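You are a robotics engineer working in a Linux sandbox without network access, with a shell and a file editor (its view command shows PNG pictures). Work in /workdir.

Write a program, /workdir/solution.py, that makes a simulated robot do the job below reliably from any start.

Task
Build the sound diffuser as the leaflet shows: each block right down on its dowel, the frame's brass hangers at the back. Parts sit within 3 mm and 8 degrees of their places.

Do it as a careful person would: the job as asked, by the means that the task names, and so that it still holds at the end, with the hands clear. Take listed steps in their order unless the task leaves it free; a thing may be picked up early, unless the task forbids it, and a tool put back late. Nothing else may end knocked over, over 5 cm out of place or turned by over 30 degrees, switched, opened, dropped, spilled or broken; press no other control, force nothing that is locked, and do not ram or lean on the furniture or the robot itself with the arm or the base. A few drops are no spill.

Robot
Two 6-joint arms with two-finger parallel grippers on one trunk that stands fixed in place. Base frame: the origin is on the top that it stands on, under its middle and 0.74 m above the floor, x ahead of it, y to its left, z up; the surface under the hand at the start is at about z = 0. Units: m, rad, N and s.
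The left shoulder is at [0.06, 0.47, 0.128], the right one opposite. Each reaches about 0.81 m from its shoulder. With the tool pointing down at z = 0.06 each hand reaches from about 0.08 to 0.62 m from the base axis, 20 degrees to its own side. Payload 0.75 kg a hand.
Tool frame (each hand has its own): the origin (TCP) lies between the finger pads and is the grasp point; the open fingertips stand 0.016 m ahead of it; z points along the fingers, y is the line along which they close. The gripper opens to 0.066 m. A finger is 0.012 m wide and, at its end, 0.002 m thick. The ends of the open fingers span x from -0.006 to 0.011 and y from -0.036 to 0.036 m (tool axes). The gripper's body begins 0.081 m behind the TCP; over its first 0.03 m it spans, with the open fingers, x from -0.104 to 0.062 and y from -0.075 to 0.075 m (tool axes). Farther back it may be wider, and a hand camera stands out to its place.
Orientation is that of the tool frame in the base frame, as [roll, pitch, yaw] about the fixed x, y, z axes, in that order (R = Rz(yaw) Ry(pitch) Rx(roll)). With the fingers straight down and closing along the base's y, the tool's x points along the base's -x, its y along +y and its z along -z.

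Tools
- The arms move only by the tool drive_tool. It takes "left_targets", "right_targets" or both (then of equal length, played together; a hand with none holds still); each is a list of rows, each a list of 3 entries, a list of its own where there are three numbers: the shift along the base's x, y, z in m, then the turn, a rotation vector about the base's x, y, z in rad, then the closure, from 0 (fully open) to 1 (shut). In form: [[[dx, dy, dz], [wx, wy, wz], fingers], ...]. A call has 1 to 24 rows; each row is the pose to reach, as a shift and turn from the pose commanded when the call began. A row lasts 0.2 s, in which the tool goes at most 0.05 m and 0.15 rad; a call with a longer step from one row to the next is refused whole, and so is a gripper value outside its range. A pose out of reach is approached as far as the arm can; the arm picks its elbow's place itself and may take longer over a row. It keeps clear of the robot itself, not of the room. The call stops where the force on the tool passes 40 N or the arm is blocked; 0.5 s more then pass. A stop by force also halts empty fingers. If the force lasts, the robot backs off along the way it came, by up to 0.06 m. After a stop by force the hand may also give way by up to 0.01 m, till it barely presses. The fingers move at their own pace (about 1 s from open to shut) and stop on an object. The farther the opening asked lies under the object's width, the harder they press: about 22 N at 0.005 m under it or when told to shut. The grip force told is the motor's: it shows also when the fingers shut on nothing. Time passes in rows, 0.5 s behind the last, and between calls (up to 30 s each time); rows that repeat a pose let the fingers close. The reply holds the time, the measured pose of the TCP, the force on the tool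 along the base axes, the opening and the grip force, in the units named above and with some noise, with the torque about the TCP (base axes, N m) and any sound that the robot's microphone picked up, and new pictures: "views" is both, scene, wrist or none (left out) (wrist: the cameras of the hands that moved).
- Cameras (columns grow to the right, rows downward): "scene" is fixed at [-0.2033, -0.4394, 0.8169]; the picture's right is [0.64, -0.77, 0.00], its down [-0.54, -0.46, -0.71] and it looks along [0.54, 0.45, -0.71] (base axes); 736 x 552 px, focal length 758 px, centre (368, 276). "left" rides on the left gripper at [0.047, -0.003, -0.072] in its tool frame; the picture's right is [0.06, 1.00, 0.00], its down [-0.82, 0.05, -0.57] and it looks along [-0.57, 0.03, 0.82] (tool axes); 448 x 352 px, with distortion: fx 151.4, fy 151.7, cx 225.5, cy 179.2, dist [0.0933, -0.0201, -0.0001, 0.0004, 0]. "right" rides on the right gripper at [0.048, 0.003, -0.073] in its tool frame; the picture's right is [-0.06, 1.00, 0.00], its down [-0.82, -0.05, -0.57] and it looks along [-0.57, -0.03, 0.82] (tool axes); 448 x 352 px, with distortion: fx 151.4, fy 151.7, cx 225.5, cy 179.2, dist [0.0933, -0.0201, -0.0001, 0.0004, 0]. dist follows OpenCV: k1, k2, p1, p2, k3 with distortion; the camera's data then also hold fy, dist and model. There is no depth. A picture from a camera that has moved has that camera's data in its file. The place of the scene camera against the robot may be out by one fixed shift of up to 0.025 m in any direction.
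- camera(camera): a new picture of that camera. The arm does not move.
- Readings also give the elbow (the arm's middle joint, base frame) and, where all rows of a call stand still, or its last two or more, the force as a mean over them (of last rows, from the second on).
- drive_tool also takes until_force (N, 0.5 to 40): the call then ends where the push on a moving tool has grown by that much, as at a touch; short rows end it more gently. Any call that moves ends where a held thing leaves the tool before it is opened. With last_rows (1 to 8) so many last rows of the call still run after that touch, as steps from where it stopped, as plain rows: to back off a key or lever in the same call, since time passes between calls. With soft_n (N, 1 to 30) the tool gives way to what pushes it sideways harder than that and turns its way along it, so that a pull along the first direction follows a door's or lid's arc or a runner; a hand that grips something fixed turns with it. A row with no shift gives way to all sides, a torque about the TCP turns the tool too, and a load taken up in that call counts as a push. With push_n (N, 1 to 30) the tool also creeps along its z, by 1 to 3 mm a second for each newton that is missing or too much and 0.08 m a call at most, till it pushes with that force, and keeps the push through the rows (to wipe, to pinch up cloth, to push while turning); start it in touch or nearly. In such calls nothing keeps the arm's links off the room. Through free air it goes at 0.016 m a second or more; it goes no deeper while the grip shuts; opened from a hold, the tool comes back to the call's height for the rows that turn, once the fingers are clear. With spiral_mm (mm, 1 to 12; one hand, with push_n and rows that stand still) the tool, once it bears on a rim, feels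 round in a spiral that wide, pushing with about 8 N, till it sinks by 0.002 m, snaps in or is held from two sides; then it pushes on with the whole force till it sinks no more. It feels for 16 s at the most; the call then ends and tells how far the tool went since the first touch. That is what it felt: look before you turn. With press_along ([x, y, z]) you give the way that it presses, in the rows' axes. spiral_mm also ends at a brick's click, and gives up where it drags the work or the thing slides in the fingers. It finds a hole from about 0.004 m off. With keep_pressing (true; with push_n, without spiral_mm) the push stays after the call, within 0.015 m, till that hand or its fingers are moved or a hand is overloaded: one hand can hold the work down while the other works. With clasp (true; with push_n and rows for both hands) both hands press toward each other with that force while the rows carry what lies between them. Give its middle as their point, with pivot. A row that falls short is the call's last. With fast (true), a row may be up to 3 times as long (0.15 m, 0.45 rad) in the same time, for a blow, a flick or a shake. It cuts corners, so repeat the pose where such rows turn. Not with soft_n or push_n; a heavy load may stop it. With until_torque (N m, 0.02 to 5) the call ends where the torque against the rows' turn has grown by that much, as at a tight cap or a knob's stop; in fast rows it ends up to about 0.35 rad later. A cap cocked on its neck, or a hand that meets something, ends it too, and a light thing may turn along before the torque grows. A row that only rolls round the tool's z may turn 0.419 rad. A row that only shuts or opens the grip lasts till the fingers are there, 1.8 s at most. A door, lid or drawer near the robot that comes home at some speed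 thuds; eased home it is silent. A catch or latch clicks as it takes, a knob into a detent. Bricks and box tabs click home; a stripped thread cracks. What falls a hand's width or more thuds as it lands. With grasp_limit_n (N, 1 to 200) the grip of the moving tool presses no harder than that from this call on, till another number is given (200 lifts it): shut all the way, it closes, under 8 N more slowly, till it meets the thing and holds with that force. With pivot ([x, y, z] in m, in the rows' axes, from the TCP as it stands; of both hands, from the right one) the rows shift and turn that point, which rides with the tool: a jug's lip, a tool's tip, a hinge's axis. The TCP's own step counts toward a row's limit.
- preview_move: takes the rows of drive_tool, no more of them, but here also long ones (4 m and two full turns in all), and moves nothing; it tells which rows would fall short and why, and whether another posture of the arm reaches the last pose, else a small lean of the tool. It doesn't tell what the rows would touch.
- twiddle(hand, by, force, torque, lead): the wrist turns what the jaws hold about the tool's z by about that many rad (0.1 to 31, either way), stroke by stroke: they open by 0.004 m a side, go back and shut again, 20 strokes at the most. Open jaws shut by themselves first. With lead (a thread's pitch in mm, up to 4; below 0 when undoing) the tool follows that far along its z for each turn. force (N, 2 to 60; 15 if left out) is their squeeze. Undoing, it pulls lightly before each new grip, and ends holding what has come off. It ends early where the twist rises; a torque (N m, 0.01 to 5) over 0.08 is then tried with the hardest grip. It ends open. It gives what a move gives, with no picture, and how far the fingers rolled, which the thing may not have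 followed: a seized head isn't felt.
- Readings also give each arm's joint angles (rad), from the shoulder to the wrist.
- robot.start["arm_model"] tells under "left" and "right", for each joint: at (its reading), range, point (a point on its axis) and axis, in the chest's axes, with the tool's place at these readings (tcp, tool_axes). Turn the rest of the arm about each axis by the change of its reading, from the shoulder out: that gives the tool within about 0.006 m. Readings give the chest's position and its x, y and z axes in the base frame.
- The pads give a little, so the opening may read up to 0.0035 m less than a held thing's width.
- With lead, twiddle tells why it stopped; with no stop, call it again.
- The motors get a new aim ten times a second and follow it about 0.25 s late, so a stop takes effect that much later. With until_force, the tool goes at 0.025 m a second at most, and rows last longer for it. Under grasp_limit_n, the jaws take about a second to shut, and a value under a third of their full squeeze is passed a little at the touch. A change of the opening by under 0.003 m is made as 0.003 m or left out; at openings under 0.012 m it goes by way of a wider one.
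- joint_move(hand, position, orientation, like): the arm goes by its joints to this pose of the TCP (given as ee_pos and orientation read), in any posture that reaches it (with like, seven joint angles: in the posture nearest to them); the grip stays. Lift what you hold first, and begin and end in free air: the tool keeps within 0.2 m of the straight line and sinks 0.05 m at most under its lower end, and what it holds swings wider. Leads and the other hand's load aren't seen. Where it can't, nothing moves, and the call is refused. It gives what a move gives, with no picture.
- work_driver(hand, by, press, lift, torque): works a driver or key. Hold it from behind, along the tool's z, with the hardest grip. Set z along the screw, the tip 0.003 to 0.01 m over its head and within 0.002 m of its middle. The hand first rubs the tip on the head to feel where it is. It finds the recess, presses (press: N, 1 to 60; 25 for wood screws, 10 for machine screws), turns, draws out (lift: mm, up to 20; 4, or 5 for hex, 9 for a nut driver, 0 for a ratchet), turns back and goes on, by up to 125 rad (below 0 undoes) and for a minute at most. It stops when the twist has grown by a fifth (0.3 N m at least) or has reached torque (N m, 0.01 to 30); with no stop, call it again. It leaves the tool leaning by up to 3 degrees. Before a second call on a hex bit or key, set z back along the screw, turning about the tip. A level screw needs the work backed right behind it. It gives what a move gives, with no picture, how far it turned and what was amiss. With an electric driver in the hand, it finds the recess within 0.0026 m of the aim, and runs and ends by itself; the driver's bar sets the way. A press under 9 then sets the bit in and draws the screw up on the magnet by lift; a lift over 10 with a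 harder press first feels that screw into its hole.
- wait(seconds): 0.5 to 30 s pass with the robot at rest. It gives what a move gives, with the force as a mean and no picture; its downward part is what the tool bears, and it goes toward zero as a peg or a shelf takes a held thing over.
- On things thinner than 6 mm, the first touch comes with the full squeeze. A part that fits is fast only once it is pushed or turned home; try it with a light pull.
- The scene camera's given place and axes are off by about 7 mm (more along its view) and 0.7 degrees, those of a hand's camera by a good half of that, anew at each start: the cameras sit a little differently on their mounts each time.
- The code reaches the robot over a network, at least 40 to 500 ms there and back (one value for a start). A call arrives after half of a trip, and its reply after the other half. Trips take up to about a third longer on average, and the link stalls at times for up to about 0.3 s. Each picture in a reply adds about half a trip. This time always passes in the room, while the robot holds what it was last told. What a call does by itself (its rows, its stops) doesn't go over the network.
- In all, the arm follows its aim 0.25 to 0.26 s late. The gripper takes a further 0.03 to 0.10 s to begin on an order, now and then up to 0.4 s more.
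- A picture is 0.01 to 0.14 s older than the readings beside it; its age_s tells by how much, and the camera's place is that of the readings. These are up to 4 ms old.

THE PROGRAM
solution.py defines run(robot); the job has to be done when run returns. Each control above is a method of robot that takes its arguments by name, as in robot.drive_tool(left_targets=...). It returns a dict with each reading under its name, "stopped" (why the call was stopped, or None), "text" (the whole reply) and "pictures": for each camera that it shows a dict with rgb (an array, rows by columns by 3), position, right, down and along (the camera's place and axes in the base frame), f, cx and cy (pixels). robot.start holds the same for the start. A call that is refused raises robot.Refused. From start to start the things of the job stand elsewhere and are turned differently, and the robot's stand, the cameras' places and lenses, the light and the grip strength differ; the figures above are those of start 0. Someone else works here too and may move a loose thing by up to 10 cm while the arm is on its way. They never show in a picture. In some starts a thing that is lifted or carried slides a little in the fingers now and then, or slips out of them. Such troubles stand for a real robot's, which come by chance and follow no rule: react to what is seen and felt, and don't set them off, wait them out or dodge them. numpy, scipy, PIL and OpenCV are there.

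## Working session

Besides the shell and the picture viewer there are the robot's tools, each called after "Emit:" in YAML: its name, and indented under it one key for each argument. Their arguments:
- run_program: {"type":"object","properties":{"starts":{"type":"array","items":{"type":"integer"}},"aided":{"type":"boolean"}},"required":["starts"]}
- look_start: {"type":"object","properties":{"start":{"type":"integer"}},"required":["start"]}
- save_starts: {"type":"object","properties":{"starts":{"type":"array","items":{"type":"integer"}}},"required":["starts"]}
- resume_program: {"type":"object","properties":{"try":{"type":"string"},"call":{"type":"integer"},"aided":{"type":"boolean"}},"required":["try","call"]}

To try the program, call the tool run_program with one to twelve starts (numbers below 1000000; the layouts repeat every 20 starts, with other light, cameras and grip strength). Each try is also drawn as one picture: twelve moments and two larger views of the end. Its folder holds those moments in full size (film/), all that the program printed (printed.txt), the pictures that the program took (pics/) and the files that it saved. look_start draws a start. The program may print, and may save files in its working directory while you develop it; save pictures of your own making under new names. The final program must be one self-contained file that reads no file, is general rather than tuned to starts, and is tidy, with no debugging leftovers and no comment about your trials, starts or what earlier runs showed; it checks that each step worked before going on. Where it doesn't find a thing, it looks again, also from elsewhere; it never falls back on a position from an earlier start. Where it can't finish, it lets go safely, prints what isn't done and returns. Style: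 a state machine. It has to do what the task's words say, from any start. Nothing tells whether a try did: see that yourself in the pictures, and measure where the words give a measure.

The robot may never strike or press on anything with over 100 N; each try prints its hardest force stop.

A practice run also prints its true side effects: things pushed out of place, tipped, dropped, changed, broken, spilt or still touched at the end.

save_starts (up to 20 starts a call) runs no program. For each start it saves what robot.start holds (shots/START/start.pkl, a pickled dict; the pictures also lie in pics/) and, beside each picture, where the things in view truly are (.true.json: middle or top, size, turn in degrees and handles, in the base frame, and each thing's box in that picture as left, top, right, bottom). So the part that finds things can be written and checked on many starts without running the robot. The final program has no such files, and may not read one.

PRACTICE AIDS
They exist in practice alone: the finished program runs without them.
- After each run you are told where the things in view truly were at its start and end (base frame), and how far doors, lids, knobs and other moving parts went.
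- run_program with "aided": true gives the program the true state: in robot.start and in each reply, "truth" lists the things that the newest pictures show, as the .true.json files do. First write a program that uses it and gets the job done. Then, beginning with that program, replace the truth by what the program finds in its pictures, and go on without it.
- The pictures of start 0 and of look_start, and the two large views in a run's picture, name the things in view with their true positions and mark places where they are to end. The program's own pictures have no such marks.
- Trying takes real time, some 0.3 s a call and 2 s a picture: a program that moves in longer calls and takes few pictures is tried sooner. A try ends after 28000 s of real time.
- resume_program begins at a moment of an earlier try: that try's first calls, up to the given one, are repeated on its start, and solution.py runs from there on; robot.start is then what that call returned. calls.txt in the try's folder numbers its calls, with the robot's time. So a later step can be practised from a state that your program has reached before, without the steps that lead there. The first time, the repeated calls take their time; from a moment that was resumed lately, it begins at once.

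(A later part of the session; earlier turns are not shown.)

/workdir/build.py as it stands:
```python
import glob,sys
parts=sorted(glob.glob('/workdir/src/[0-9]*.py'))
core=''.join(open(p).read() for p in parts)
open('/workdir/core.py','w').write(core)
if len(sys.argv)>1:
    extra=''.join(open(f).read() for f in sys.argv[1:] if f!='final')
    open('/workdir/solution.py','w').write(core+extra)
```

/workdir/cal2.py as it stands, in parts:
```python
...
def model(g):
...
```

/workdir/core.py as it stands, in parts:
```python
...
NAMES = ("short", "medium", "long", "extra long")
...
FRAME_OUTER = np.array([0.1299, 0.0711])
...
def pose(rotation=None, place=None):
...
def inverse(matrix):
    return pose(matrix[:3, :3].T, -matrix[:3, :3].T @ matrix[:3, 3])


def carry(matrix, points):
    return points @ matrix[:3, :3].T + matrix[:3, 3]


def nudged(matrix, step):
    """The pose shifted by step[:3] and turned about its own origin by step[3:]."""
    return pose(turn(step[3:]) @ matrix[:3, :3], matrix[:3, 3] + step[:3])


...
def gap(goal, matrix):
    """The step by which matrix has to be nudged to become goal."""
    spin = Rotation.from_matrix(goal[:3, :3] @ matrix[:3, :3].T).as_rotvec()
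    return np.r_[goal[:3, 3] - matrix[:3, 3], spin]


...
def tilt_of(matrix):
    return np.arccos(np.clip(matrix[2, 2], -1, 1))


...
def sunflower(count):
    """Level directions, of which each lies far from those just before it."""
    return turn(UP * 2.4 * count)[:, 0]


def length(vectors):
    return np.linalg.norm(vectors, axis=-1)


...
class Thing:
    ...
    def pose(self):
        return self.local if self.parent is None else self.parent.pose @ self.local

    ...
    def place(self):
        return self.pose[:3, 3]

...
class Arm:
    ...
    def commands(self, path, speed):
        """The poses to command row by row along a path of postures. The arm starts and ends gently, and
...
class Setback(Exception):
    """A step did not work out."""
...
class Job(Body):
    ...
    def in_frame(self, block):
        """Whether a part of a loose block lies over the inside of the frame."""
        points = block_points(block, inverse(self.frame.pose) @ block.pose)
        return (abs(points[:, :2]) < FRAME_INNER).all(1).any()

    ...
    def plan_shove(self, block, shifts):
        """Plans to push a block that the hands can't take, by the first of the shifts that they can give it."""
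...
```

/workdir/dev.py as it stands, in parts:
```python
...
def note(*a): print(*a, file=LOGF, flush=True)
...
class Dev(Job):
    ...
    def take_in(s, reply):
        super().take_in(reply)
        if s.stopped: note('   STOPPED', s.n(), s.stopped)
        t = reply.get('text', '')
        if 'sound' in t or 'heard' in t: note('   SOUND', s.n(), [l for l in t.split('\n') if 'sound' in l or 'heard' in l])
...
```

```bash
cd /workdir && ls *.py; for f in $(grep -l dropped *.py | grep -v solution); do echo "--- $f"; cat $f; done | head -90
```

```text
a2.py
a3.py
b1.py
b2.py
b3.py
brief.py
build.py
c1.py
cal0.py
cal1.py
cal2.py
cap.py
cfg.py
cfg0.py
cfg1.py
cfg_false.py
cfg_lim1.py
col0.py
core.py
dbg.py
dev.py
drops.py
e1.py
e2.py
e3.py
e4.py
e5.py
ed.py
endmont.py
exp1.py
exp10.py
exp11.py
exp2.py
exp3.py
exp4.py
exp5.py
exp6.py
exp7.py
exp8.py
exp9.py
f1.py
f2.py
f3.py
f4.py
fake.py
final_v2.py
g1.py
g2.py
g3.py
g4.py
h1.py
h2.py
ins.py
jl.py
k2.py
k3.py
kin0.py
kin1.py
lag.py
lag2.py
lag3.py
ld.py
lf.py
m2.py
mc.py
mont.py
mv.py
rp.py
s1.py
s2.py
s3.py
s4.py
sheet.py
show.py
solution.py
st1.py
t1.py
t10.py
t11.py
t12.py
t13.py
t14.py
t15.py
t2.py
t3.py
t4.py
t5.py
t6.py
t7.py
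t8.py
t9.py
verify.py
zoom.py
--- exp5.py

# lays blocks down, then forgets them
class Exp(Dev):
    todo = [(SHORT, 0.3), (MEDIUM, 2.0), (LONG, 4.0), (EXTRA, 1.0)]
    busy = None
    def choose(s):
        if s.busy is not None and tilt_of(s.busy.pose) > 1 and not s.dropped:
            s.dropped = True; k = s.busy.kind; s.model.lose(s.busy); s.busy = None; s.kind = k
            return s.recover
        down = [b for b in s.model.loose if tilt_of(b.pose) > .3]
        if down:
            t = time.process_time(); ok = s.plan_detour(down[0], True); note('   DETOUR', ok, time.process_time() - t, s.spot[:3, 3], 'lean', (np.pi - tilt_of(s.held)) / DEG)
            if ok: return s.approach
        if not s.todo: return s.finish
        kind, yaw = s.todo.pop(0)
        for block in [b for b in s.model.loose if b.kind == kind]:
            room = Room(s.model, block)
            for spot in s.ground.spots(room, s.arms):
                for dy in (0, .5, -.5, np.pi):
                    goal = spot @ upright(0, 0, HALF, yaw + dy) @ pose(turn((0, np.pi / 2, 0)), (-block.length / 2, 0, 0))
                    arm = s.arms[int(block.place[1] < .1)]
                    if s.adopt(arm, block, transfers(arm, room, block, block.pose, goal, turning_grips(block)), None, goal):
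                        note('   LAY', kind, goal[:3, 3], yaw + dy, 'lean', (np.pi - tilt_of(s.held)) / DEG)
                        s.busy = block; s.dropped = False; return s.approach
        return s.choose
JOB = Exp
RESUME = '/workdir/runs/014_start1/ck_019_choose.pkl'
--- exp6.py

# drops blocks on their way
class Exp(Dev):
    rnd = None; dropped = (); drop = False; share = 0.7; late = 0.3
    def bring(s):
        if s.rnd is None: s.rnd = np.random.default_rng(SEED + 1 + int(s.frame.place[0] * 1e4))
        k = len(s.frame.seated)
        if k not in s.dropped and s.cell:
            s.dropped += (k,); s.drop = s.rnd.random() < s.share
        return Dev.bring(s)
    def send(s, commands, look=False):
        if not s.drop: return super().send(commands, look)
        s.drop = False; arm = s.arm
        n = len(commands); k = s.rnd.integers(n // 2, n) if s.rnd.random() < s.late else s.rnd.integers(2, min(n, 6))
        rows = [arm.command]
        for c in commands[:k + 3]:
            st = gap(c, rows[-1]); p = int(max(length(st[:3]) / 0.048, length(st[3:]) / 0.145)) + 1
            rows += [nudged(rows[-1], st * (i + 1) / p) for i in range(p)]
        rows = rows[1:25]; steps = [gap(r, arm.command) for r in rows]
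        s.take_in(s.robot.drive_tool(**{arm.name + '_targets': [[st[:3].tolist(), st[3:].tolist(), 1.0 if i < len(steps) - 4 else 0.0] for i, st in enumerate(steps)]}))
        arm.command = nudged(arm.command, steps[-1]); arm.closure = 0.0
        note('   DROP', NAMES[s.block.kind], k, n, (arm.pose[:3, 3] * 1e3).round())
        raise Setback('dropped')
    def read_hole(s, block):
        return super().read_hole(block)
JOB = Exp
SEED = 0
--- exp8.py

# drops blocks on their way
class Exp(Dev):
    rnd = None; dropped = (); drop = False; share = 0.7; late = 0.0
    def bring(s):
        if s.rnd is None: s.rnd = np.random.default_rng(SEED + 1 + int(s.frame.place[0] * 1e4))
        k = len(s.frame.seated)
        if k not in s.dropped and s.cell:
            s.dropped += (k,); s.drop = s.rnd.random() < s.share * (1 if s.block.kind > 1 else .25)
        return Dev.bring(s)
    def send(s, commands, look=False):
        if not s.drop: return super().send(commands, look)
        s.drop = False; arm = s.arm
        n = len(commands); k = s.rnd.integers(n // 2, n) if s.rnd.random() < s.late else s.rnd.integers(2, min(n, 7))
        rows = [arm.command]
        for c in commands[:k + 3]:
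            st = gap(c, rows[-1]); p = int(max(length(st[:3]) / 0.048, length(st[3:]) / 0.145)) + 1
            rows += [nudged(rows[-1], st * (i + 1) / p) for i in range(p)]
        rows = rows[1:25]; steps = [gap(r, arm.command) for r in rows]
        s.take_in(s.robot.drive_tool(**{arm.name + '_targets': [[st[:3].tolist(), st[3:].tolist(), 1.0 if i < len(steps) - 4 else 0.0] for i, st in enumerate(steps)]}))
        arm.command = nudged(arm.command, steps[-1]); arm.closure = 0.0
        note('   DROP', NAMES[s.block.kind], k, n, (arm.pose[:3, 3] * 1e3).round())
        raise Setback('dropped')
    def read_hole(s, block):
        return super().read_hole(block)
JOB = Exp
SEED = 0
```

```bash
cd /workdir && cat > exp12.py <<'E'

# drops blocks over the frame; with NUDGE a stray gets a nudge first
class Exp(Dev):
    rnd = None; dropped = (); drop = False; share = 0.6; nudged_once = True
    def bring(s):
        if s.rnd is None: s.rnd = np.random.default_rng(SEED + 1 + int(s.frame.place[0] * 1e4))
        k = len(s.frame.seated)
        if k not in s.dropped and s.cell:
            s.dropped += (k,); s.drop = s.rnd.random() < s.share
        return Dev.bring(s)
    def choose(s):
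        strays = [b for b in s.model.loose if s.in_frame(b) and tilt_of(b.pose) > .2]
        if NUDGE and strays and not s.nudged_once:
            s.nudged_once = True
            if s.plan_shove(strays[0], [sunflower(s.rnd.integers(99) + c) * .02 for c in range(8)]):
                note('== choose call %d t %.0f' % (s.n(), s.robot.last['time_s'])); note('   NUDGE', s.spot[:3, 3] - s.block.place); return s.shove
        return Dev.choose(s)
    def send(s, commands, look=False):
        if not s.drop: return super().send(commands, look)
        s.drop = False; arm = s.arm; s.nudged_once = False
        n = len(commands); over = [i for i, c in enumerate(commands) if (abs(carry(inverse(s.frame.pose), c[:3, 3])[:2]) < FRAME_OUTER).all()]
        k = min(n, (over[0] if over else n - 3) + s.rnd.integers(0, 3) + 2)
        rows = [arm.command]
        for c in commands[:k]:
            st = gap(c, rows[-1]); p = int(max(length(st[:3]) / 0.048, length(st[3:]) / 0.145)) + 1
            rows += [nudged(rows[-1], st * (i + 1) / p) for i in range(p)]
        rows = rows[1:]
        for part, last in ((rows[:-20], False), (rows[-20:], True)):
            if not part: continue
            steps = [gap(r, arm.command) for r in part[:24]]
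            s.take_in(s.robot.drive_tool(**{arm.name + '_targets': [[st[:3].tolist(), st[3:].tolist(), 1.0 if i < len(steps) - 3 or not last else 0.0] for i, st in enumerate(steps)]}))
            arm.command = nudged(arm.command, steps[-1])
        arm.closure = 0.0
        note('   DROP', NAMES[s.block.kind], k, n, (arm.pose[:3, 3] * 1e3).round())
        raise Setback('dropped')
JOB = Exp
SEED = 0
NUDGE = True
E
python3 build.py dev.py exp12.py; wc -l mc1.txt; grep -v " ok " mc1.txt
```

```text
31 mc1.txt
```

Emit:
run_program:
  starts: [2201,2204,2208,2213]
  aided: true

```text
start 2201: the program ran to its end; ended at 1481 s after 500 calls; force stops 0; side effects: none; picture: runs/044_start2201/film.png
truly, at the start (base frame, m): diffuser frame middle [0.313, 0.093, 0.016], turned -88.0 degrees; extra long block middle [0.39, 0.449, 0.057], turned -86.0 degrees; extra long block middle [0.416, -0.098, 0.057], turned 78.0 degrees; extra long block middle [0.393, 0.38, 0.057], turned -85.0 degrees; long block middle [0.402, -0.17, 0.044], turned -95.0 degrees; long block middle [0.395, 0.308, 0.044], turned -92.0 degrees; extra long block middle [0.401, -0.238, 0.057], turned -92.0 degrees; medium block middle [0.32, 0.444, 0.032], turned -90.0 degrees; long block middle [0.331, -0.099, 0.044], turned -93.0 degrees; long block middle [0.322, 0.373, 0.044], turned -93.0 degrees; medium block middle [0.329, -0.172, 0.032], turned -95.0 degrees; medium block middle [0.327, 0.304, 0.032], turned -83.0 degrees; medium block middle [0.33, -0.24, 0.032], turned -87.0 degrees; medium block middle [0.247, 0.439, 0.032], turned -91.0 degrees; short block middle [0.261, -0.1, 0.019], turned -91.0 degrees; short block middle [0.251, 0.371, 0.019], turned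 -83.0 degrees
truly, at the end (base frame, m): diffuser frame middle [0.313, 0.093, 0.016], turned -88.0 degrees; extra long block middle [0.341, 0.035, 0.068], turned -178.0 degrees; extra long block middle [0.3, 0.112, 0.068], turned 92.0 degrees; extra long block middle [0.337, 0.191, 0.068], turned -89.0 degrees; long block middle [0.262, 0.072, 0.055], turned -88.0 degrees; long block middle [0.339, 0.113, 0.055], turned -88.0 degrees; extra long block middle [0.26, 0.15, 0.068], turned 91.0 degrees; medium block middle [0.263, 0.032, 0.043], turned 2.0 degrees; long block middle [0.303, -0.005, 0.055], turned -178.0 degrees; long block middle [0.299, 0.152, 0.055], turned -89.0 degrees; medium block middle [0.301, 0.073, 0.043], turned -88.0 degrees; medium block middle [0.338, 0.152, 0.043], turned -178.0 degrees; medium block middle [0.342, -0.005, 0.043], turned 2.0 degrees; medium block middle [0.259, 0.189, 0.043], turned -89.0 degrees; short block middle [0.302, 0.034, 0.03], turned 92.0 degrees; short block middle [0.261, 0.111, 0.03], turned -178.0 degrees
Setback: dropped
Setback: dropped
Setback: dropped
Setback: dropped
Setback: dropped
Setback: dropped
Setback: dropped
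The diffuser is built.
seated 18 calls 500

start 2204: the program ran to its end; ended at 2523 s after 823 calls; force stops 0; side effects: none; picture: runs/044_start2204/film.png
truly, at the start (base frame, m): diffuser frame middle [0.316, 0.09, 0.016], turned -89.0 degrees; extra long block middle [0.386, 0.456, 0.057], turned -84.0 degrees; extra long block middle [0.399, -0.1, 0.057], turned -95.0 degrees; extra long block middle [0.391, 0.387, 0.057], turned -82.0 degrees; long block middle [0.402, -0.17, 0.044], turned -95.0 degrees; long block middle [0.396, 0.316, 0.044], turned -90.0 degrees; extra long block middle [0.401, -0.238, 0.057], turned -92.0 degrees; medium block middle [0.316, 0.449, 0.032], turned -88.0 degrees; long block middle [0.331, -0.099, 0.044], turned -93.0 degrees; long block middle [0.32, 0.378, 0.044], turned -91.0 degrees; medium block middle [0.329, -0.172, 0.032], turned -95.0 degrees; medium block middle [0.327, 0.309, 0.032], turned -81.0 degrees; medium block middle [0.33, -0.24, 0.032], turned -87.0 degrees; medium block middle [0.243, 0.441, 0.032], turned -89.0 degrees; short block middle [0.261, -0.1, 0.019], turned -91.0 degrees; short block middle [0.249, 0.374, 0.019], turned -81.0 degrees
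truly, at the end (base frame, m): diffuser frame middle [0.316, 0.09, 0.016], turned -89.0 degrees; extra long block middle [0.343, 0.032, 0.068], turned -89.0 degrees; extra long block middle [0.302, 0.109, 0.068], turned -89.0 degrees; extra long block middle [0.341, 0.188, 0.068], turned -89.0 degrees; long block middle [0.304, -0.008, 0.055], turned -179.0 degrees; long block middle [0.302, 0.149, 0.055], turned 1.0 degrees; extra long block middle [0.263, 0.148, 0.068], turned 91.0 degrees; medium block middle [0.263, 0.187, 0.043], turned -89.0 degrees; long block middle [0.342, 0.109, 0.055], turned -89.0 degrees; long block middle [0.264, 0.07, 0.055], turned 91.0 degrees; medium block middle [0.344, -0.008, 0.043], turned 1.0 degrees; medium block middle [0.342, 0.149, 0.043], turned -91.0 degrees; medium block middle [0.303, 0.07, 0.043], turned -179.0 degrees; medium block middle [0.265, 0.03, 0.043], turned -179.0 degrees; short block middle [0.303, 0.031, 0.03], turned 1.0 degrees; short block middle [0.343, 0.071, 0.03], turned 1.0 degrees
Setback: dropped
Setback: dropped
Setback: dropped
Setback: dropped
Setback: dropped
Setback: dropped
Setback: dropped
Setback: dropped
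Setback: dropped
Setback: dropped
Setback: dropped
The diffuser is built.
seated 18 calls 823

start 2208: the program ran to its end; ended at 1798 s after 665 calls; force stops 0; side effects: none; picture: runs/044_start2208/film.png
truly, at the start (base frame, m): diffuser frame middle [0.309, 0.11, 0.016], turned -85.0 degrees; extra long block middle [0.391, 0.454, 0.057], turned -87.0 degrees; extra long block middle [0.379, -0.106, 0.057], turned -13.0 degrees; extra long block middle [0.393, 0.385, 0.057], turned -85.0 degrees; long block middle [0.392, -0.185, 0.044], turned -97.0 degrees; long block middle [0.394, 0.314, 0.044], turned -92.0 degrees; extra long block middle [0.389, -0.254, 0.057], turned -93.0 degrees; medium block middle [0.32, 0.45, 0.032], turned -91.0 degrees; long block middle [0.322, -0.113, 0.044], turned -94.0 degrees; long block middle [0.322, 0.379, 0.044], turned -93.0 degrees; medium block middle [0.318, -0.185, 0.032], turned -97.0 degrees; medium block middle [0.326, 0.31, 0.032], turned -84.0 degrees; medium block middle [0.318, -0.254, 0.032], turned -89.0 degrees; medium block middle [0.248, 0.446, 0.032], turned -92.0 degrees; short block middle [0.253, -0.111, 0.019], turned -93.0 degrees; short block middle [0.251, 0.378, 0.019], turned -84.0 degrees
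truly, at the end (base frame, m): diffuser frame middle [0.309, 0.109, 0.016], turned -85.0 degrees; extra long block middle [0.252, 0.164, 0.068], turned 6.0 degrees; extra long block middle [0.295, 0.128, 0.068], turned 5.0 degrees; extra long block middle [0.327, 0.209, 0.068], turned -175.0 degrees; long block middle [0.305, 0.011, 0.055], turned -175.0 degrees; long block middle [0.334, 0.131, 0.055], turned 95.0 degrees; extra long block middle [0.34, 0.053, 0.068], turned 5.0 degrees; medium block middle [0.33, 0.171, 0.043], turned -175.0 degrees; long block middle [0.259, 0.086, 0.055], turned -84.0 degrees; long block middle [0.291, 0.167, 0.055], turned -85.0 degrees; medium block middle [0.344, 0.014, 0.043], turned 5.0 degrees; medium block middle [0.298, 0.089, 0.043], turned -175.0 degrees; medium block middle [0.262, 0.046, 0.043], turned 95.0 degrees; medium block middle [0.249, 0.203, 0.043], turned -85.0 degrees; short block middle [0.337, 0.092, 0.03], turned -175.0 degrees; short block middle [0.287, 0.206, 0.03], turned -174.0 degrees
Setback: dropped
Setback: dropped
Setback: the block is the wrong way round
Setback: dropped
Setback: the left arm was stopped: stopped in row 5 (left hand): the held thing left the tool; the commanded pose is now the measured one
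Setback: the block is not where it seemed to be
Setback: the block is not where it seemed to be
Setback: dropped
Setback: dropped
Setback: the left arm was stopped: stopped in row 6 (left hand): the held thing left the tool; the commanded pose is now the measured one
Setback: dropped
Setback: dropped
Setback: the left arm was stopped: stopped in row 4 (left hand): the held thing left the tool; the commanded pose is now the measured one
Setback: dropped
Setback: dropped
The diffuser is built.
seated 18 calls 665

start 2213: the program ran to its end; ended at 1687 s after 660 calls; force stops 0; side effects: none; picture: runs/044_start2213/film.png
truly, at the start (base frame, m): diffuser frame middle [0.26, 0.127, 0.016], turned -100.0 degrees; extra long block middle [0.348, 0.478, 0.057], turned -89.0 degrees; extra long block middle [0.347, -0.079, 0.057], turned -94.0 degrees; extra long block middle [0.347, 0.409, 0.057], turned -88.0 degrees; long block middle [0.351, -0.148, 0.044], turned -94.0 degrees; long block middle [0.345, 0.337, 0.044], turned -95.0 degrees; extra long block middle [0.352, -0.217, 0.057], turned -90.0 degrees; medium block middle [0.278, 0.477, 0.032], turned -93.0 degrees; long block middle [0.278, -0.08, 0.044], turned -91.0 degrees; long block middle [0.276, 0.406, 0.044], turned -96.0 degrees; medium block middle [0.278, -0.152, 0.032], turned -94.0 degrees; medium block middle [0.277, 0.336, 0.032], turned -86.0 degrees; medium block middle [0.281, -0.221, 0.032], turned -85.0 degrees; medium block middle [0.205, 0.476, 0.032], turned -94.0 degrees; short block middle [0.208, -0.082, 0.019], turned -90.0 degrees; short block middle [0.205, 0.408, 0.019], turned -86.0 degrees
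truly, at the end (base frame, m): diffuser frame middle [0.261, 0.127, 0.016], turned -100.0 degrees; extra long block middle [0.304, 0.218, 0.068], turned -101.0 degrees; extra long block middle [0.275, 0.064, 0.068], turned -100.0 degrees; extra long block middle [0.22, 0.194, 0.068], turned 169.0 degrees; long block middle [0.23, 0.033, 0.055], turned 170.0 degrees; long block middle [0.29, 0.141, 0.055], turned 80.0 degrees; extra long block middle [0.251, 0.148, 0.068], turned 170.0 degrees; medium block middle [0.297, 0.18, 0.043], turned -100.0 degrees; long block middle [0.206, 0.117, 0.055], turned -10.0 degrees; long block middle [0.259, 0.187, 0.055], turned -100.0 degrees; medium block middle [0.269, 0.025, 0.043], turned -10.0 degrees; medium block middle [0.198, 0.078, 0.043], turned 170.0 degrees; medium block middle [0.244, 0.11, 0.043], turned 170.0 degrees; medium block middle [0.227, 0.233, 0.043], turned -100.0 degrees; short block middle [0.192, 0.04, 0.03], turned -10.0 degrees; short block middle [0.213, 0.156, 0.03], turned 170.0 degrees
Setback: dropped
Setback: dropped
Setback: the block is not where it seemed to be
Setback: dropped
Setback: the left arm was stopped: out of reach
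Setback: the block is not where it seemed to be
Setback: dropped
Setback: dropped
Setback: dropped
Setback: dropped
Setback: dropped
Setback: the right arm has not arrived
Setback: the right arm was stopped: out of reach
Setback: the left arm was stopped: stopped in row 1 (left hand): the held thing left the tool; the commanded pose is now the measured one
Setback: dropped
The diffuser is built.
seated 18 calls 660
```

```bash
cd /workdir && python3 brief.py 044_start2208 044_start2213 | cut -c1-260; wc -l mc1.txt; grep -v " ok " mc1.txt; grep -c NUDGE runs/044*/log.txt
```

```text
runs/044_start2208
  c18 t57 R S [ 240 -254 5] -> (2, 5) l15 d160 DROP S 16 16 [262 4 88] !!bring dropped ex S [249 -66 13] FOUND [246 -53 24] axis [ 0.03 -0.65 0.76] n 11 F 6.4 m 60
  c46 t122 R S [ 247 -114 5] -> (1, 4) l15 d160 DROP S 11 16 [272 -15 159] !!bring dropped ex S [251 -53 22] FOUND [251 -50 20] axis [ 0.2 -0.98 -0.01] n 12 F 8.8 m 59
  c60 t156 R S [ 257 -145 5] -> (1, 4) l22 d195 !!approach block is wrong way round n 3 F 7.7 m 85
  c77 t194 L S [253 304 4] -> (2, 2) l15 d195 DROP S 6 10 [253 179 118] !!bring dropped ex S [245 283 20] FOUND [245 280 24] axis [-0.01 0.23 0.97] n 11 F 4.3 m 73
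  c90 t223 L S [245 277 9] -> (2, 2) l15 d195 !!bring left arm was stopped: stopped in row 5 (left hand):  ex S [236 249 21] FOUND [236 249 21] axis [ 0 -0 1] n 10 F 4.8 m 67
  c101 t246 L S [236 249 6] -> (2, 2) l15 d160 !!approach block is not where it seemed to be ex S [236 249 21] ex S [239 254 18] ex S [235 255 22] ex S [236 253 20] ex S [366 371 125] ex S [420 375 128] ex S [236 249 23] FOUND [236 249 22] axis [ 0 -0 1] n 20 
  c124 t331 L S [236 249 7] -> (2, 2) l15 d160 !!grasp block is not where it seemed to be ex S [236 249 22] ex S [236 250 29] ex S [236 256 24] ex S [235 255 21] ex S [375 376 127] ex S [423 376 126] ex S [236 249 21] ex S [238 251 35] ex S [176 434 29] ex S [
  c172 t506 R S [248 -35 18] -> [119 -11 19] l80 d218 n 9 F 10.9 m 85
  c183 t546 L S [120 -10 18] -> [130 80 0] l40 d101 n 9 F 6.3 m 84
  c210 t614 R S [ 257 -145 34] -> [141 69 19] l140 d153 n 8 F 4.4 m 97
  c220 t650 L S [139 70 18] -> [130 80 0] l40 d147 n 11 F 6.0 m 78
  c250 t725 R M [ 311 -257 4] -> (0, 5) l15 d270 DROP M 16 18 [338 1 126] !!bring dropped ex M [378 -52 24] ex M [365 -53 38] FOUND [373 -57 24] axis [ 1 0.04 -0 ] n 14 F 4.9 m 70
  c279 t806 L M [246 444 3] -> (2, 0) l8 d270 DROP M 8 10 [248 213 118] !!bring dropped ex M [242 317 32] FOUND [242 317 31] axis [-0 -0 1] n 11 F 4.4 m 95
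  c318 t884 L M [324 307 3] -> (1, 3) l15 d160 !!bring left arm was stopped: stopped in row 6 (left hand):  ex M [306 289 32] FOUND [306 289 31] axis [-0 0 1] n 10 F 4.6 m 86
  c342 t934 R X [ 374 -110 3] -> [130 0 0] l15 d270 n 9 F 7.8 m 91
  c353 t964 R L [ 318 -116 4] -> [110 120 0] l30 d160 stow n 8 F 6.4 m 92
  c363 t992 L M [345 -58 24] -> [ 82 120 19] l80 d343 n 9 F 10.4 m 97
  c374 t1046 L M [ 83 120 19] -> [ 245 -184 5] l50 d218 n 8 F 4.6 m 95
  c454 t1234 L L [393 310 3] -> (0, 2) l0 d270 DROP L 9 11 [329 135 195] !!bring dropped ex L [319 283 32] FOUND [320 288 27] axis [-0.06 0.99 -0.14] n 10 F 5.2 m 16
  c466 t1273 L L [322 248 32] -> [ 70 120 19] l100 d259 n 8 F 10.1 m 94
  c476 t1324 L L [ 69 120 19] -> [110 120 0] l60 d137 n 8 F 6.6 m 96
  c507 t1399 L X [390 451 3] -> (0, 0) l15 d270 DROP X 16 16 [327 206 213] !!bring dropped ex X [359 286 27] FOUND [358 283 34] axis [ 0.38 0.89 -0.24] n 9 F 4.6 m 88
  c518 t1441 L X [392 382 3] -> (0, 0) l15 d270 !!grasp left arm was stopped: stopped in row 4 (left hand):  ex X [394 377 55] FOUND [394 377 55] axis [-0 -0 1] n 9 F 5.4 m 89
  c547 t1516 R X [130 1 -0] -> (0, 4) l30 d270 DROP X 7 11 [275 19 257] !!bring dropped ex X [157 -57 44] FOUND [129 -90 18] axis [-0.55 -0.83 -0 ] n 10 F 8.4 m 96
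  c578 t1592 L X [337 236 46] -> [130 100 0] l50 d507 n 9 F 4.7 m 73
  c590 t1631 L X [130 99 -0] -> (2, 1) l15 d270 DROP X 8 10 [238 168 221] !!bring dropped ex X [179 191 54] FOUND [179 191 52] axis [ 0 -0 1] n 9 F 4.4 m 96
  c619 t1696 R X [157 -48 18] -> [130 0 0] l50 d289 n 9 F 6.9 m 81
  c632 t1731 L X [130 -0 -0] -> (1, 2) l15 d195 ok n 28 F 10.7 m 72
  seats 18 worst [1.0, 1.4, 1.0, 0.8, 1.0, 0.7] Fmax 16.8 min* [4, 8, 16] == finish call 664 t 1795 real 2800 cpu 475
runs/044_start2213
  c30 t80 R S [ 210 -222 5] -> (1, 4) l15 d195 DROP S 13 14 [236 73 100] !!bring dropped ex S [222 -66 26] FOUND [222 -63 24] axis [-0.06 1 -0.01] n 11 F 7.0 m 69
  c56 t138 L S [202 408 3] -> (1, 0) l0 d195 DROP S 18 20 [260 234 89] !!bring dropped ex S [236 301 44] FOUND [236 303 27] axis [0.02 0.17 0.99] n 12 F 3.9 m 10
  c81 t200 L S [235 300 11] -> (2, 2) l15 d195 !!approach block is not where it seemed to be ex S [232 313 23] ex S [232 316 23] ex S [294 277 25] ex S [231 313 18] FOUND [232 310 24] axis [0.01 0.32 0.95] n 14 F 4.3 m 1
  c96 t255 L M [275 338 4] -> [110 -20 0] l22 d195 n 10 F 13.0 m 92
  c109 t286 L S [232 306 10] -> (2, 2) l15 d195 DROP S 11 17 [215 244 118] !!bring dropped ex S [186 350 31] FOUND [188 349 23] axis [-0.17 -0.01 -0.98] n 10 F 3.7 m 80
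  c122 t328 L S [190 349 38] -> [101 109 19] l120 d92 !!grasp left arm was stopped: out of reach n 4 F 3.8 m 83
  c127 t354 L S [190 349 38] -> [ 75 200 19] l140 d153 n 8 F 9.5 m 77
  c139 t396 L S [ 75 199 20] -> [ 90 120 0] l40 d101 n 8 F 8.5 m 60
  c150 t427 R S [ 90 119 -0] -> (0, 3) l22 d160 !!grasp block is not where it seemed to be ex S [103 59 16] FOUND [104 59 16] axis [-0 0.01 1 ] n 10 F 8.3 m 8
  c176 t503 R L [278 -79 4] -> [390 20 0] l22 d270 n 10 F 6.0 m 92
  c188 t531 R S [223 -77 23] -> [219 -71 24] l90 d220 n 8 F 7.2 m 88
  c198 t561 R S [220 -70 23] -> [209 -81 5] l30 d111 n 8 F 7.6 m 90
  c210 t589 R S [209 -82 4] -> (0, 3) l22 d160 DROP S 8 11 [273 83 133] !!bring dropped ex S [238 -77 20] FOUND [238 -77 20] axis [-0 -0.01 -1 ] n 12 F 7.7 m 93
  c224 t627 R S [238 -77 35] -> [209 -81 35] l170 d84 n 9 F 7.4 m 95
  c235 t668 R S [209 -82 34] -> [ 95 -180 19] l130 d61 n 8 F 10.3 m 76
  c246 t702 R S [ 95 -180 19] -> [209 -81 5] l40 d147 n 8 F 6.5 m 79
  c270 t754 R M [111 -21 -0] -> (0, 5) l22 d270 DROP M 17 23 [220 20 138] !!bring dropped ex M [224 -87 18] FOUND [221 -83 23] axis [ 0.54 -0.84 0.01] n 11 F 8.0 m 27
  c296 t816 R M [ 282 -220 4] -> (2, 4) l15 d160 DROP M 13 14 [198 80 127] !!bring dropped ex M [122 -14 15] FOUND [123 -13 19] axis [ 0.84 -0.54 -0.01] n 11 F 7.6 m 23
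  c310 t853 L M [201 478 3] -> (2, 0) l0 d270 ok n 24 F 20.5 m 79
  c350 t930 R M [206 -60 23] -> [ 209 -109 24] l90 d345 n 10 F 6.3 m 88
  c362 t985 R M [ 208 -109 23] -> [209 -81 5] l60 d258 n 8 F 6.8 m 95
  c373 t1016 R M [209 -81 4] -> (2, 4) l15 d160 DROP M 9 10 [195 78 128] !!bring dropped ex M [204 23 71] ex M [198 31 80] FOUND [195 23 72] axis [0.01 0 1 ] n 14 F 10.2 m 46
  c404 t1105 R M [100 2 19] -> [209 -81 5] l50 d289 n 8 F 3.7 m 90
  c441 t1182 R L [ 351 -147 4] -> (1, 5) l15 d270 DROP L 14 16 [ 298 -121 195] !!bring dropped !!recover right arm has not arrived !!recover right arm was stopped: out of reach ex L [ 312 -139 43] FOUND [ 312 -139 44] axis [-0 0 1] n 11 F 7.6 m 92
  c500 t1307 L L [273 408 3] -> (1, 1) l15 d270 !!bring left arm was stopped: stopped in row 1 (left hand):  ex L [273 405 44] FOUND [273 406 44] axis [ 0 -0 1] n 11 F 3.7 m 40
  c545 t1413 L X [345 411 3] -> (0, 0) l15 d270 DROP X 7 9 [310 229 210] !!bring dropped ex X [335 354 19] FOUND [334 353 21] axis [-0.65 0.76 -0 ] n 9 F 4.5 m 93
  c595 t1535 L X [368 313 21] -> [390 0 0] l50 d614 n 9 F 4.0 m 85
  c624 t1608 R X [ 353 -216 4] -> [390 0 0] l30 d270 n 11 F 8.2 m 94
  seats 18 worst [1.1, 1.2, 0.7, 1.4, 1.1, 0.4] Fmax 20.5 min* [1, 8, 10] == finish call 659 t 1684 real 2648 cpu 420
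228 mc1.txt
runs/044_start2201/log.txt:1
runs/044_start2204/log.txt:1
runs/044_start2208/log.txt:0
runs/044_start2213/log.txt:0
```

```bash
cd /workdir && awk '/== choose call 90 /,/== choose call 172 /' runs/044_start2208/log.txt | grep -v " at \[" | cut -c1-190 | head -130
```

```text
== choose call 90 t 223 real 289 cpu 49
   plan left short [245. 277.   9.] -> (2, 2) lean 15 tip 19.5
== approach call 90 t 223 real 290 cpu 50
   91 WATCH cam [-0.4 0.1 0.4|0.0 -0.0 0.0] fr [ 0. -0.] 91 F93 m98 l97 S80 x98 m99 *s86 l96 g95 
      hole short [None, np.False_] False
== grasp call 91 t 226 real 293 cpu 50
   92 WATCH cam [-0.4 -0.2 0.0|0.0 0.0 -0.0] fr [ 0. -0.] 89 F91 m98 l94 S81 x99 m99 *s92 l99 g96 
   93 WATCH cam [-0.0 -0.2 0.1|0.0 0.1 0.0] fr [-0. -0.] 84 F89 l96 S65 x100 m98 *s100 l98 g97 
   95 WATCH cam [0.1 0.2 0.3|-0.0 -0.0 -0.0] fr [ 0. -0.] 89 F91 l93 S80 x98 m100 *s94 held [0.1 -0.3 -0.3|0.4 0.0 -0.1]
   truth [0.288, 0.206, 0.03] yaw -174.0 tilt 0 est-true [-38.4  79.2  24.5] frame [0.309, 0.11, 0.016] -85.0
== bring call 95 t 232 real 301 cpu 51
   STOPPED 96 stopped in row 5 (left hand): the held thing left the tool; the commanded pose is now the measured one
   SETBACK bring the left arm was stopped: stopped in row 5 (left hand): the held thing left the tool; the commanded pose is now the measured one
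== recover call 96 t 235 real 304 cpu 51
   98 WATCH cam [1.2 0.0 -0.3|0.0 -0.1 0.0] fr [1.9 0.1] 81 F77 x67 m100 l96 S89 x85 m98 l87 x95 m92 S97 l94 m95 x88 s100 l98 s92 g97 
== search call 98 t 238 real 311 cpu 52
   99 WATCH cam [0.5 -0.5 0.8|-0.0 0.0 0.0] fr [-0. -0.] 93 F91 m99 l98 S94 m79 l72 m97 S97 s97 l84 s83 g100 
   99 WATCH cam [0.1 -0.1 0.0|0.0 0.0 0.0] fr [-0. -0.] 92 F90 m99 l98 S94 m78 *s100 l72 m97 S97 s97 l84 s83 g100 
   100 WATCH cam [-0.1 -0.1 0.1|0.0 -0.0 0.0] fr [0. 0.] 94 F96 m99 l98 S88 m84 *s70 m98 S90 g96 
   EXAMINE short [236. 249.  21.]
   101 WATCH cam [-0.8 -0.0 0.0|-0.0 0.1 -0.1] fr [0.  0.1] 89 F85 m100 l94 S95 m91 *s67 l74 m100 g98 
   FOUND [236. 249.  21.] axis [ 0. -0.  1.]
   truth [0.288, 0.206, 0.03] yaw -174.0 tilt 0 est-true [-47.6  47.6  -9.1] frame [0.309, 0.11, 0.016] -85.0
   lost 0 frame [292.11 104.55  -0.38] -85.4210053595693 fixtures [array([531.79, 173.16, -22.5 ]), array([200., 770.,   0.]), array([ 200. , -649.9,    0. ])]
== choose call 101 t 246 real 324 cpu 56
   plan left short [236. 249.   6.] -> (2, 2) lean 15 tip 16.0
== approach call 101 t 246 real 325 cpu 56
   102 WATCH cam [0.3 -0.9 0.9|0.3 0.1 -0.0] fr [0. 0.] 88 F82 x77 m100 S98 *s57 l78 m94 g91 
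   102 WATCH cam [0.0 -0.0 0.1|0.0 0.0 -0.0] fr [0. 0.] 88 F84 x77 m100 S98 *s100 l78 m93 g90 
   SETBACK approach the block is not where it seemed to be
== recover call 102 t 252 real 331 cpu 57
   105 WATCH cam [0.8 -0.0 -0.4|0.0 -0.1 0.0] fr [1.2 0.1] 87 F83 x69 m100 l98 S98 x85 m98 l80 x94 m93 S97 l99 m96 x85 s100 l98 s95 g97 
== search call 105 t 259 real 339 cpu 58
   106 WATCH cam [0.5 -0.2 0.8|0.0 0.0 0.0] fr [-0. -0.] 94 F92 m98 l99 S96 m85 m96 S96 s98 l90 s83 g100 
   106 WATCH cam [0.1 -0.0 0.0|0.0 0.0 0.0] fr [-0.  0.] 95 F93 m98 l99 S96 m85 *s100 m96 S96 s98 l89 s83 g98 
   107 WATCH cam [-0.3 0.1 -0.1|-0.0 -0.0 -0.1] fr [0. 0.] 95 F97 m99 l98 S83 m81 *s68 m98 S93 g96 
   EXAMINE short [236. 249.  21.]
   108 WATCH cam [-0.3 -0.1 -0.0|0.0 0.1 -0.0] fr [0. 0.] 89 F87 m100 l97 S94 m84 *s67 l74 m97 g100 
   109 WATCH cam [-0.6 -0.4 0.1|0.0 0.0 -0.1] fr [ 0.1 -0.1] 91 F91 m100 l96 S89 m88 l85 m98 g98 *s20 
   EXAMINE short [239. 254.  18.]
   110 WATCH cam [0.4 0.1 0.1|0.0 0.0 0.0] fr [ 0. -0.] 90 F87 m100 l93 S99 m81 l74 m99 g99 
   111 WATCH cam [0.8 0.1 0.2|-0.0 0.0 0.0] fr [0. 0.] 90 F87 x77 m99 S100 m92 l87 x98 m97 S98 s100 l92 s86 g95 
   111 WATCH cam [0.0 -0.0 0.0|0.0 0.0 0.0] fr [ 0. -0.] 90 F87 x77 m99 S100 m93 *s86 l87 x98 m97 S98 s100 l92 s86 g95 
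   112 WATCH cam [-0.0 -0.0 0.4|0.0 0.0 -0.0] fr [0. 0.] 96 F96 m99 l98 S92 m81 *s52 m94 S93 g98 
   EXAMINE short [235. 255.  22.]
   113 WATCH cam [-0.3 -0.3 0.1|-0.0 0.0 -0.0] fr [-0.  0.] 88 F86 m97 l95 S94 m88 l78 m100 g100 
   114 WATCH cam [0.2 0.1 0.2|-0.0 -0.1 0.0] fr [ 0. -0.] 90 F88 m88 l85 S98 x89 m100 l86 m95 S92 g97 
   114 WATCH cam [-0.0 0.0 -0.0|0.0 -0.0 -0.0] fr [0. 0.] 90 F88 m88 l87 S98 x89 m100 *s66 l87 m95 S92 g97 
   115 WATCH cam [-0.3 0.2 -0.4|-0.1 0.1 -0.1] fr [0. 0.] 0 x100 l78 x91 g96 *s21 
   EXAMINE short [236. 253.  20.]
   116 WATCH cam [0.1 -0.3 0.6|0.0 0.1 -0.0] fr [ 0. -0.] 88 F85 m100 l96 S96 m82 l77 m100 g100 
   118 WATCH cam [0.2 -1.3 0.6|0.3 0.0 -0.2] fr [-0.1  0.1] 79 F73 m100 S97 m100 l100 g97 *s8 
   EXAMINE short [366. 371. 125.]
   120 WATCH cam [-0.6 -0.1 -0.0|-0.0 -0.1 -0.0] fr [0. 0.] 0 F96 x85 l86 x99 m71 l90 m95 g98 
   EXAMINE short [420. 375. 128.]
   121 WATCH cam [0.6 -0.0 -0.1|-0.0 0.2 -0.1] fr [-0.  0.] 0 x86 l82 x100 g98 
   122 WATCH cam [1.1 0.2 1.1|-0.1 -0.0 -0.0] fr [-0.   0.1] 98 F97 m98 l96 S97 m77 s96 s96 g96 
   122 WATCH cam [0.2 -0.0 0.1|0.0 0.0 0.0] fr [-0. -0.] 97 F97 m98 l96 S97 m77 *s78 s96 s96 g96 
   123 WATCH cam [-0.2 -0.3 -0.1|0.1 0.0 0.1] fr [0. 0.] 94 F95 m98 l98 S90 m81 *s68 m97 S93 g98 
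   EXAMINE short [236. 249.  23.]
   124 WATCH cam [-0.6 -0.3 -0.2|-0.1 0.0 -0.0] fr [0. 0.] 89 F86 m100 l98 S97 m85 *s65 l76 m99 g100 
   FOUND [236. 249.  22.] axis [ 0. -0.  1.]
   truth [0.288, 0.206, 0.03] yaw -174.0 tilt 0 est-true [-47.9  47.4  -7.8] frame [0.309, 0.11, 0.016] -85.0
   lost 0 frame [292.12 104.76  -0.52] -85.42246305388149 fixtures [array([531.79, 173.16, -22.5 ]), array([200., 770.,   0.]), array([ 200. , -649.9,    0. ])]
== choose call 124 t 331 real 444 cpu 86
   plan left short [236. 249.   7.] -> (2, 2) lean 15 tip 16.0
== approach call 124 t 331 real 445 cpu 87
   125 WATCH cam [0.1 -0.6 0.9|0.2 0.1 -0.0] fr [0. 0.] 90 F86 x81 m100 S98 *s54 l75 m95 g96 
   125 WATCH cam [0.0 -0.0 0.0|0.0 0.0 0.0] fr [-0.  0.] 90 F86 x81 m100 S98 *s62 l75 m95 g96 
      hole short [None, np.False_] False
== grasp call 125 t 336 real 450 cpu 87
   126 WATCH cam [-0.3 -0.2 0.2|-0.0 -0.0 0.0] fr [-0.  0.] 86 F81 x97 m100 S97 *s54 l75 m89 g100 
   SETBACK grasp the block is not where it seemed to be
== recover call 126 t 338 real 453 cpu 88
   129 WATCH cam [0.9 0.3 -0.5|-0.1 -0.0 0.0] fr [ 1.  -0.2] 81 F75 x69 m100 l96 S98 x83 m97 l86 x95 m90 S97 l95 m95 x84 s100 l96 s94 g96 
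== search call 129 t 345 real 460 cpu 89
   130 WATCH cam [0.3 -0.3 0.4|0.0 0.1 0.1] fr [0. 0.] 90 F89 m99 l99 S89 m100 l78 x99 m98 S97 s94 l91 g98 
   130 WATCH cam [0.1 -0.0 0.0|0.0 0.0 0.0] fr [0. 0.] 90 F88 m99 l99 S89 m100 *s90 l78 x99 m98 S97 s94 l91 g98 
   131 WATCH cam [-0.2 -0.2 0.1|-0.0 -0.0 -0.0] fr [-0.   0.1] 93 F94 m99 l99 S90 m83 *s67 m97 S93 g98 
   EXAMINE short [236. 249.  22.]
   132 WATCH cam [-0.4 0.0 0.1|-0.0 0.1 -0.0] fr [-0.  0.] 94 F92 m100 l95 S98 m84 *s69 l73 m99 g100 
   133 WATCH cam [-1.7 0.4 -0.3|0.1 0.2 0.1] fr [0. 0.] 89 F86 S93 m93 x75 S89 s90 g93 *s19 
   EXAMINE short [236. 250.  29.]
   134 WATCH cam [0.3 -0.4 0.5|-0.1 -0.1 -0.0] fr [-0.  0.] 90 F86 m100 l95 S98 m90 l76 m97 g100 
   136 WATCH cam [0.4 -1.2 0.1|0.2 -0.0 -0.1] fr [-0.1  0. ] 82 F77 m100 S96 m100 l100 g96 *s4 
   138 WATCH cam [0.9 0.4 0.6|-0.1 0.0 0.0] fr [-0. -0.] 88 F85 x72 m99 S100 m87 l85 x98 m97 S98 s100 l89 s69 g93 
   138 WATCH cam [0.0 -0.0 0.0|0.0 0.0 0.0] fr [ 0. -0.] 88 F85 x72 m99 S100 m87 *s92 l85 x98 m97 S98 s100 l89 s69 g93 
   139 WATCH cam [-0.3 -0.1 0.4|-0.1 0.0 -0.0] fr [0. 0.] 91 F92 m99 l99 S86 m85 *s61 m97 S90 g96 
   EXAMINE short [236. 256.  24.]
   140 WATCH cam [-0.2 -0.2 -0.3|0.0 0.1 -0.0] fr [0. 0.] 90 F87 m100 l95 S96 m77 l80 m99 g97 
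   141 WATCH cam [-1.3 0.2 -0.2|0.0 0.3 0.1] fr [ 0. -0.] 88 F86 S94 m96 x70 S96 g92 *s21 
   142 WATCH cam [-0.0 0.1 0.5|-0.1 -0.1 -0.0] fr [-0. -0.] 89 F87 m89 l85 S98 x86 m100 l86 m96 S97 g97 
   142 WATCH cam [-0.1 -0.0 -0.0|0.0 -0.0 -0.0] fr [ 0. -0.] 89 F88 m89 l85 S98 x86 m100 *s68 l86 m96 S92 g97 
   143 WATCH cam [0.4 -0.3 0.3|0.1 0.0 0.0] fr [-0.  0.] 95 F97 m99 l98 S87 m98 *s51 m97 S92 g94 
   EXAMINE short [235. 255.  21.]
   144 WATCH cam [-0.1 0.3 -0.2|-0.1 0.1 -0.0] fr [-0.  0.] 86 F84 m97 l94 S92 m78 l78 m99 g100 
   145 WATCH cam [-0.4 -0.1 0.5|-0.0 0.1 -0.1] fr [ 0.  -0.1] 92 F92 m100 l99 S88 m90 *s54 l86 m98 g96 
   EXAMINE short [375. 376. 127.]
   146 WATCH cam [0.3 -0.0 0.3|-0.0 0.0 -0.0] fr [-0. -0.] 85 F85 x98 l89 x83 m71 l90 m90 g98 
   EXAMINE short [423. 376. 126.]
   147 WATCH cam [0.3 -0.1 -0.3|-0.0 0.1 -0.0] fr [-0.  0.] 0 x85 l83 x87 g95 
   148 WATCH cam [1.1 0.1 1.1|-0.0 -0.1 -0.0] fr [-0.  0.] 97 F97 m98 l97 S94 m80 s99 s99 g98 
   148 WATCH cam [0.1 -0.0 0.1|0.0 0.0 0.0] fr [-0. -0.] 97 F97 m98 l97 S96 m80 *s75 s99 s99 g98 
   149 WATCH cam [-0.1 -0.3 -0.2|0.0 0.0 0.0] fr [-0.  0.] 94 F92 m99 l99 S97 m83 *s70 m98 S93 g100 
   EXAMINE short [236. 249.  21.]
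   150 WATCH cam [-0.4 0.0 0.1|-0.1 0.1 -0.0] fr [-0.  0.] 88 F85 m100 l96 S94 m88 *s63 l76 m99 g100 
   152 WATCH cam [0.6 -1.2 0.4|0.1 -0.1 -0.1] fr [-0.  0.] 82 F73 m97 S96 m100 l100 g97 *s5 
   EXAMINE short [238. 251.  35.]
   154 WATCH cam [-0.2 -0.1 0.4|-0.0 0.0 0.0] fr [0. 0.] 89 F86 m100 l91 S97 m94 l73 m99 g99 
   155 WATCH cam [-1.0 0.2 -0.5|-0.0 0.3 -0.0] fr [ 0. -0.] 90 F88 l100 S90 m87 *s64 x84 S98 g93 
   156 WATCH cam [0.0 0.4 0.6|-0.2 -0.2 -0.0] fr [-0.  0.] 89 F90 x89 l98 x99 m97 l91 m97 S75 s100 g97 
   EXAMINE short [176. 434.  29.]
   157 WATCH cam [-0.6 -0.3 0.8|0.1 0.3 0.0] fr [0. 0.] 0 x99 m99 x94 l70 m98 g98 F49 
   EXAMINE short [239. 260.  21.]
   158 WATCH cam [0.2 -0.4 -0.2|0.0 0.0 -0.0] fr [ 0. -0.] 89 F85 m100 l94 S99 m92 l75 m99 g97 
   159 WATCH cam [-0.1 -0.7 0.8|0.1 0.0 -0.1] fr [0. 0.] 94 F94 x89 m100 S94 x86 m97 *s90 l80 m99 g96 
      hole short [None, np.False_] False
   FOUND [236. 255.  26.] axis [ 0.03 -0.41  0.91]
   truth [0.288, 0.206, 0.03] yaw -174.0 tilt 0 est-true [-48.4  53.5  -4.4] frame [0.309, 0.11, 0.016] -85.0
   lost 0 frame [292.13 104.85  -0.79] -85.42886513716807 fixtures [array([531.79, 173.16, -22.5 ]), array([200., 770.,   0.]), array([ 200. , -649.9,    0. ])]
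== choose call 159 t 477 real 619 cpu 133
   plan left short [235. 261.  12.] -> (2, 2) lean 15 tip 19.5
== approach call 159 t 477 real 620 cpu 134
   161 WATCH cam [0.1 -0.5 0.1|-0.1 0.2 0.1] fr [0. 0.] 93 F92 l95 m98 *s97 S96 g94 
      hole short [None, np.False_] False
== grasp call 161 t 484 real 626 cpu 134
   162 WATCH cam [-0.2 0.0 0.1|0.0 0.0 0.0] fr [-0.  0.] 94 F94 m98 *s96 S90 g94 
   163 WATCH cam [0.2 0.0 0.5|0.0 0.2 0.1] fr [-0.  0.] 96 F96 S100 m100 *s91 g94 
   165 WATCH cam [-0.0 -0.1 -0.2|-0.0 -0.1 -0.1] fr [-0.  0.] 89 F88 m99 *s93 S93 held [0.0 0.2 0.4|-0.3 -0.2 0.5]
   truth [0.288, 0.206, 0.03] yaw -174.0 tilt 0 est-true [-49.3  54.4  39.1] frame [0.309, 0.11, 0.016] -85.0
```

```bash
cd /workdir && python3 - <<'E'
import cv2,numpy as np
fs=['100','101','102','109','126','159']
ims=[cv2.resize(cv2.imread('runs/044_start2208/o_%s.jpg'%f),(672,528)) for f in fs]
cv2.imwrite('v/m.png',np.vstack([np.hstack(ims[i:i+3]) for i in (0,3)]))
E
```

```text
(no output)
```

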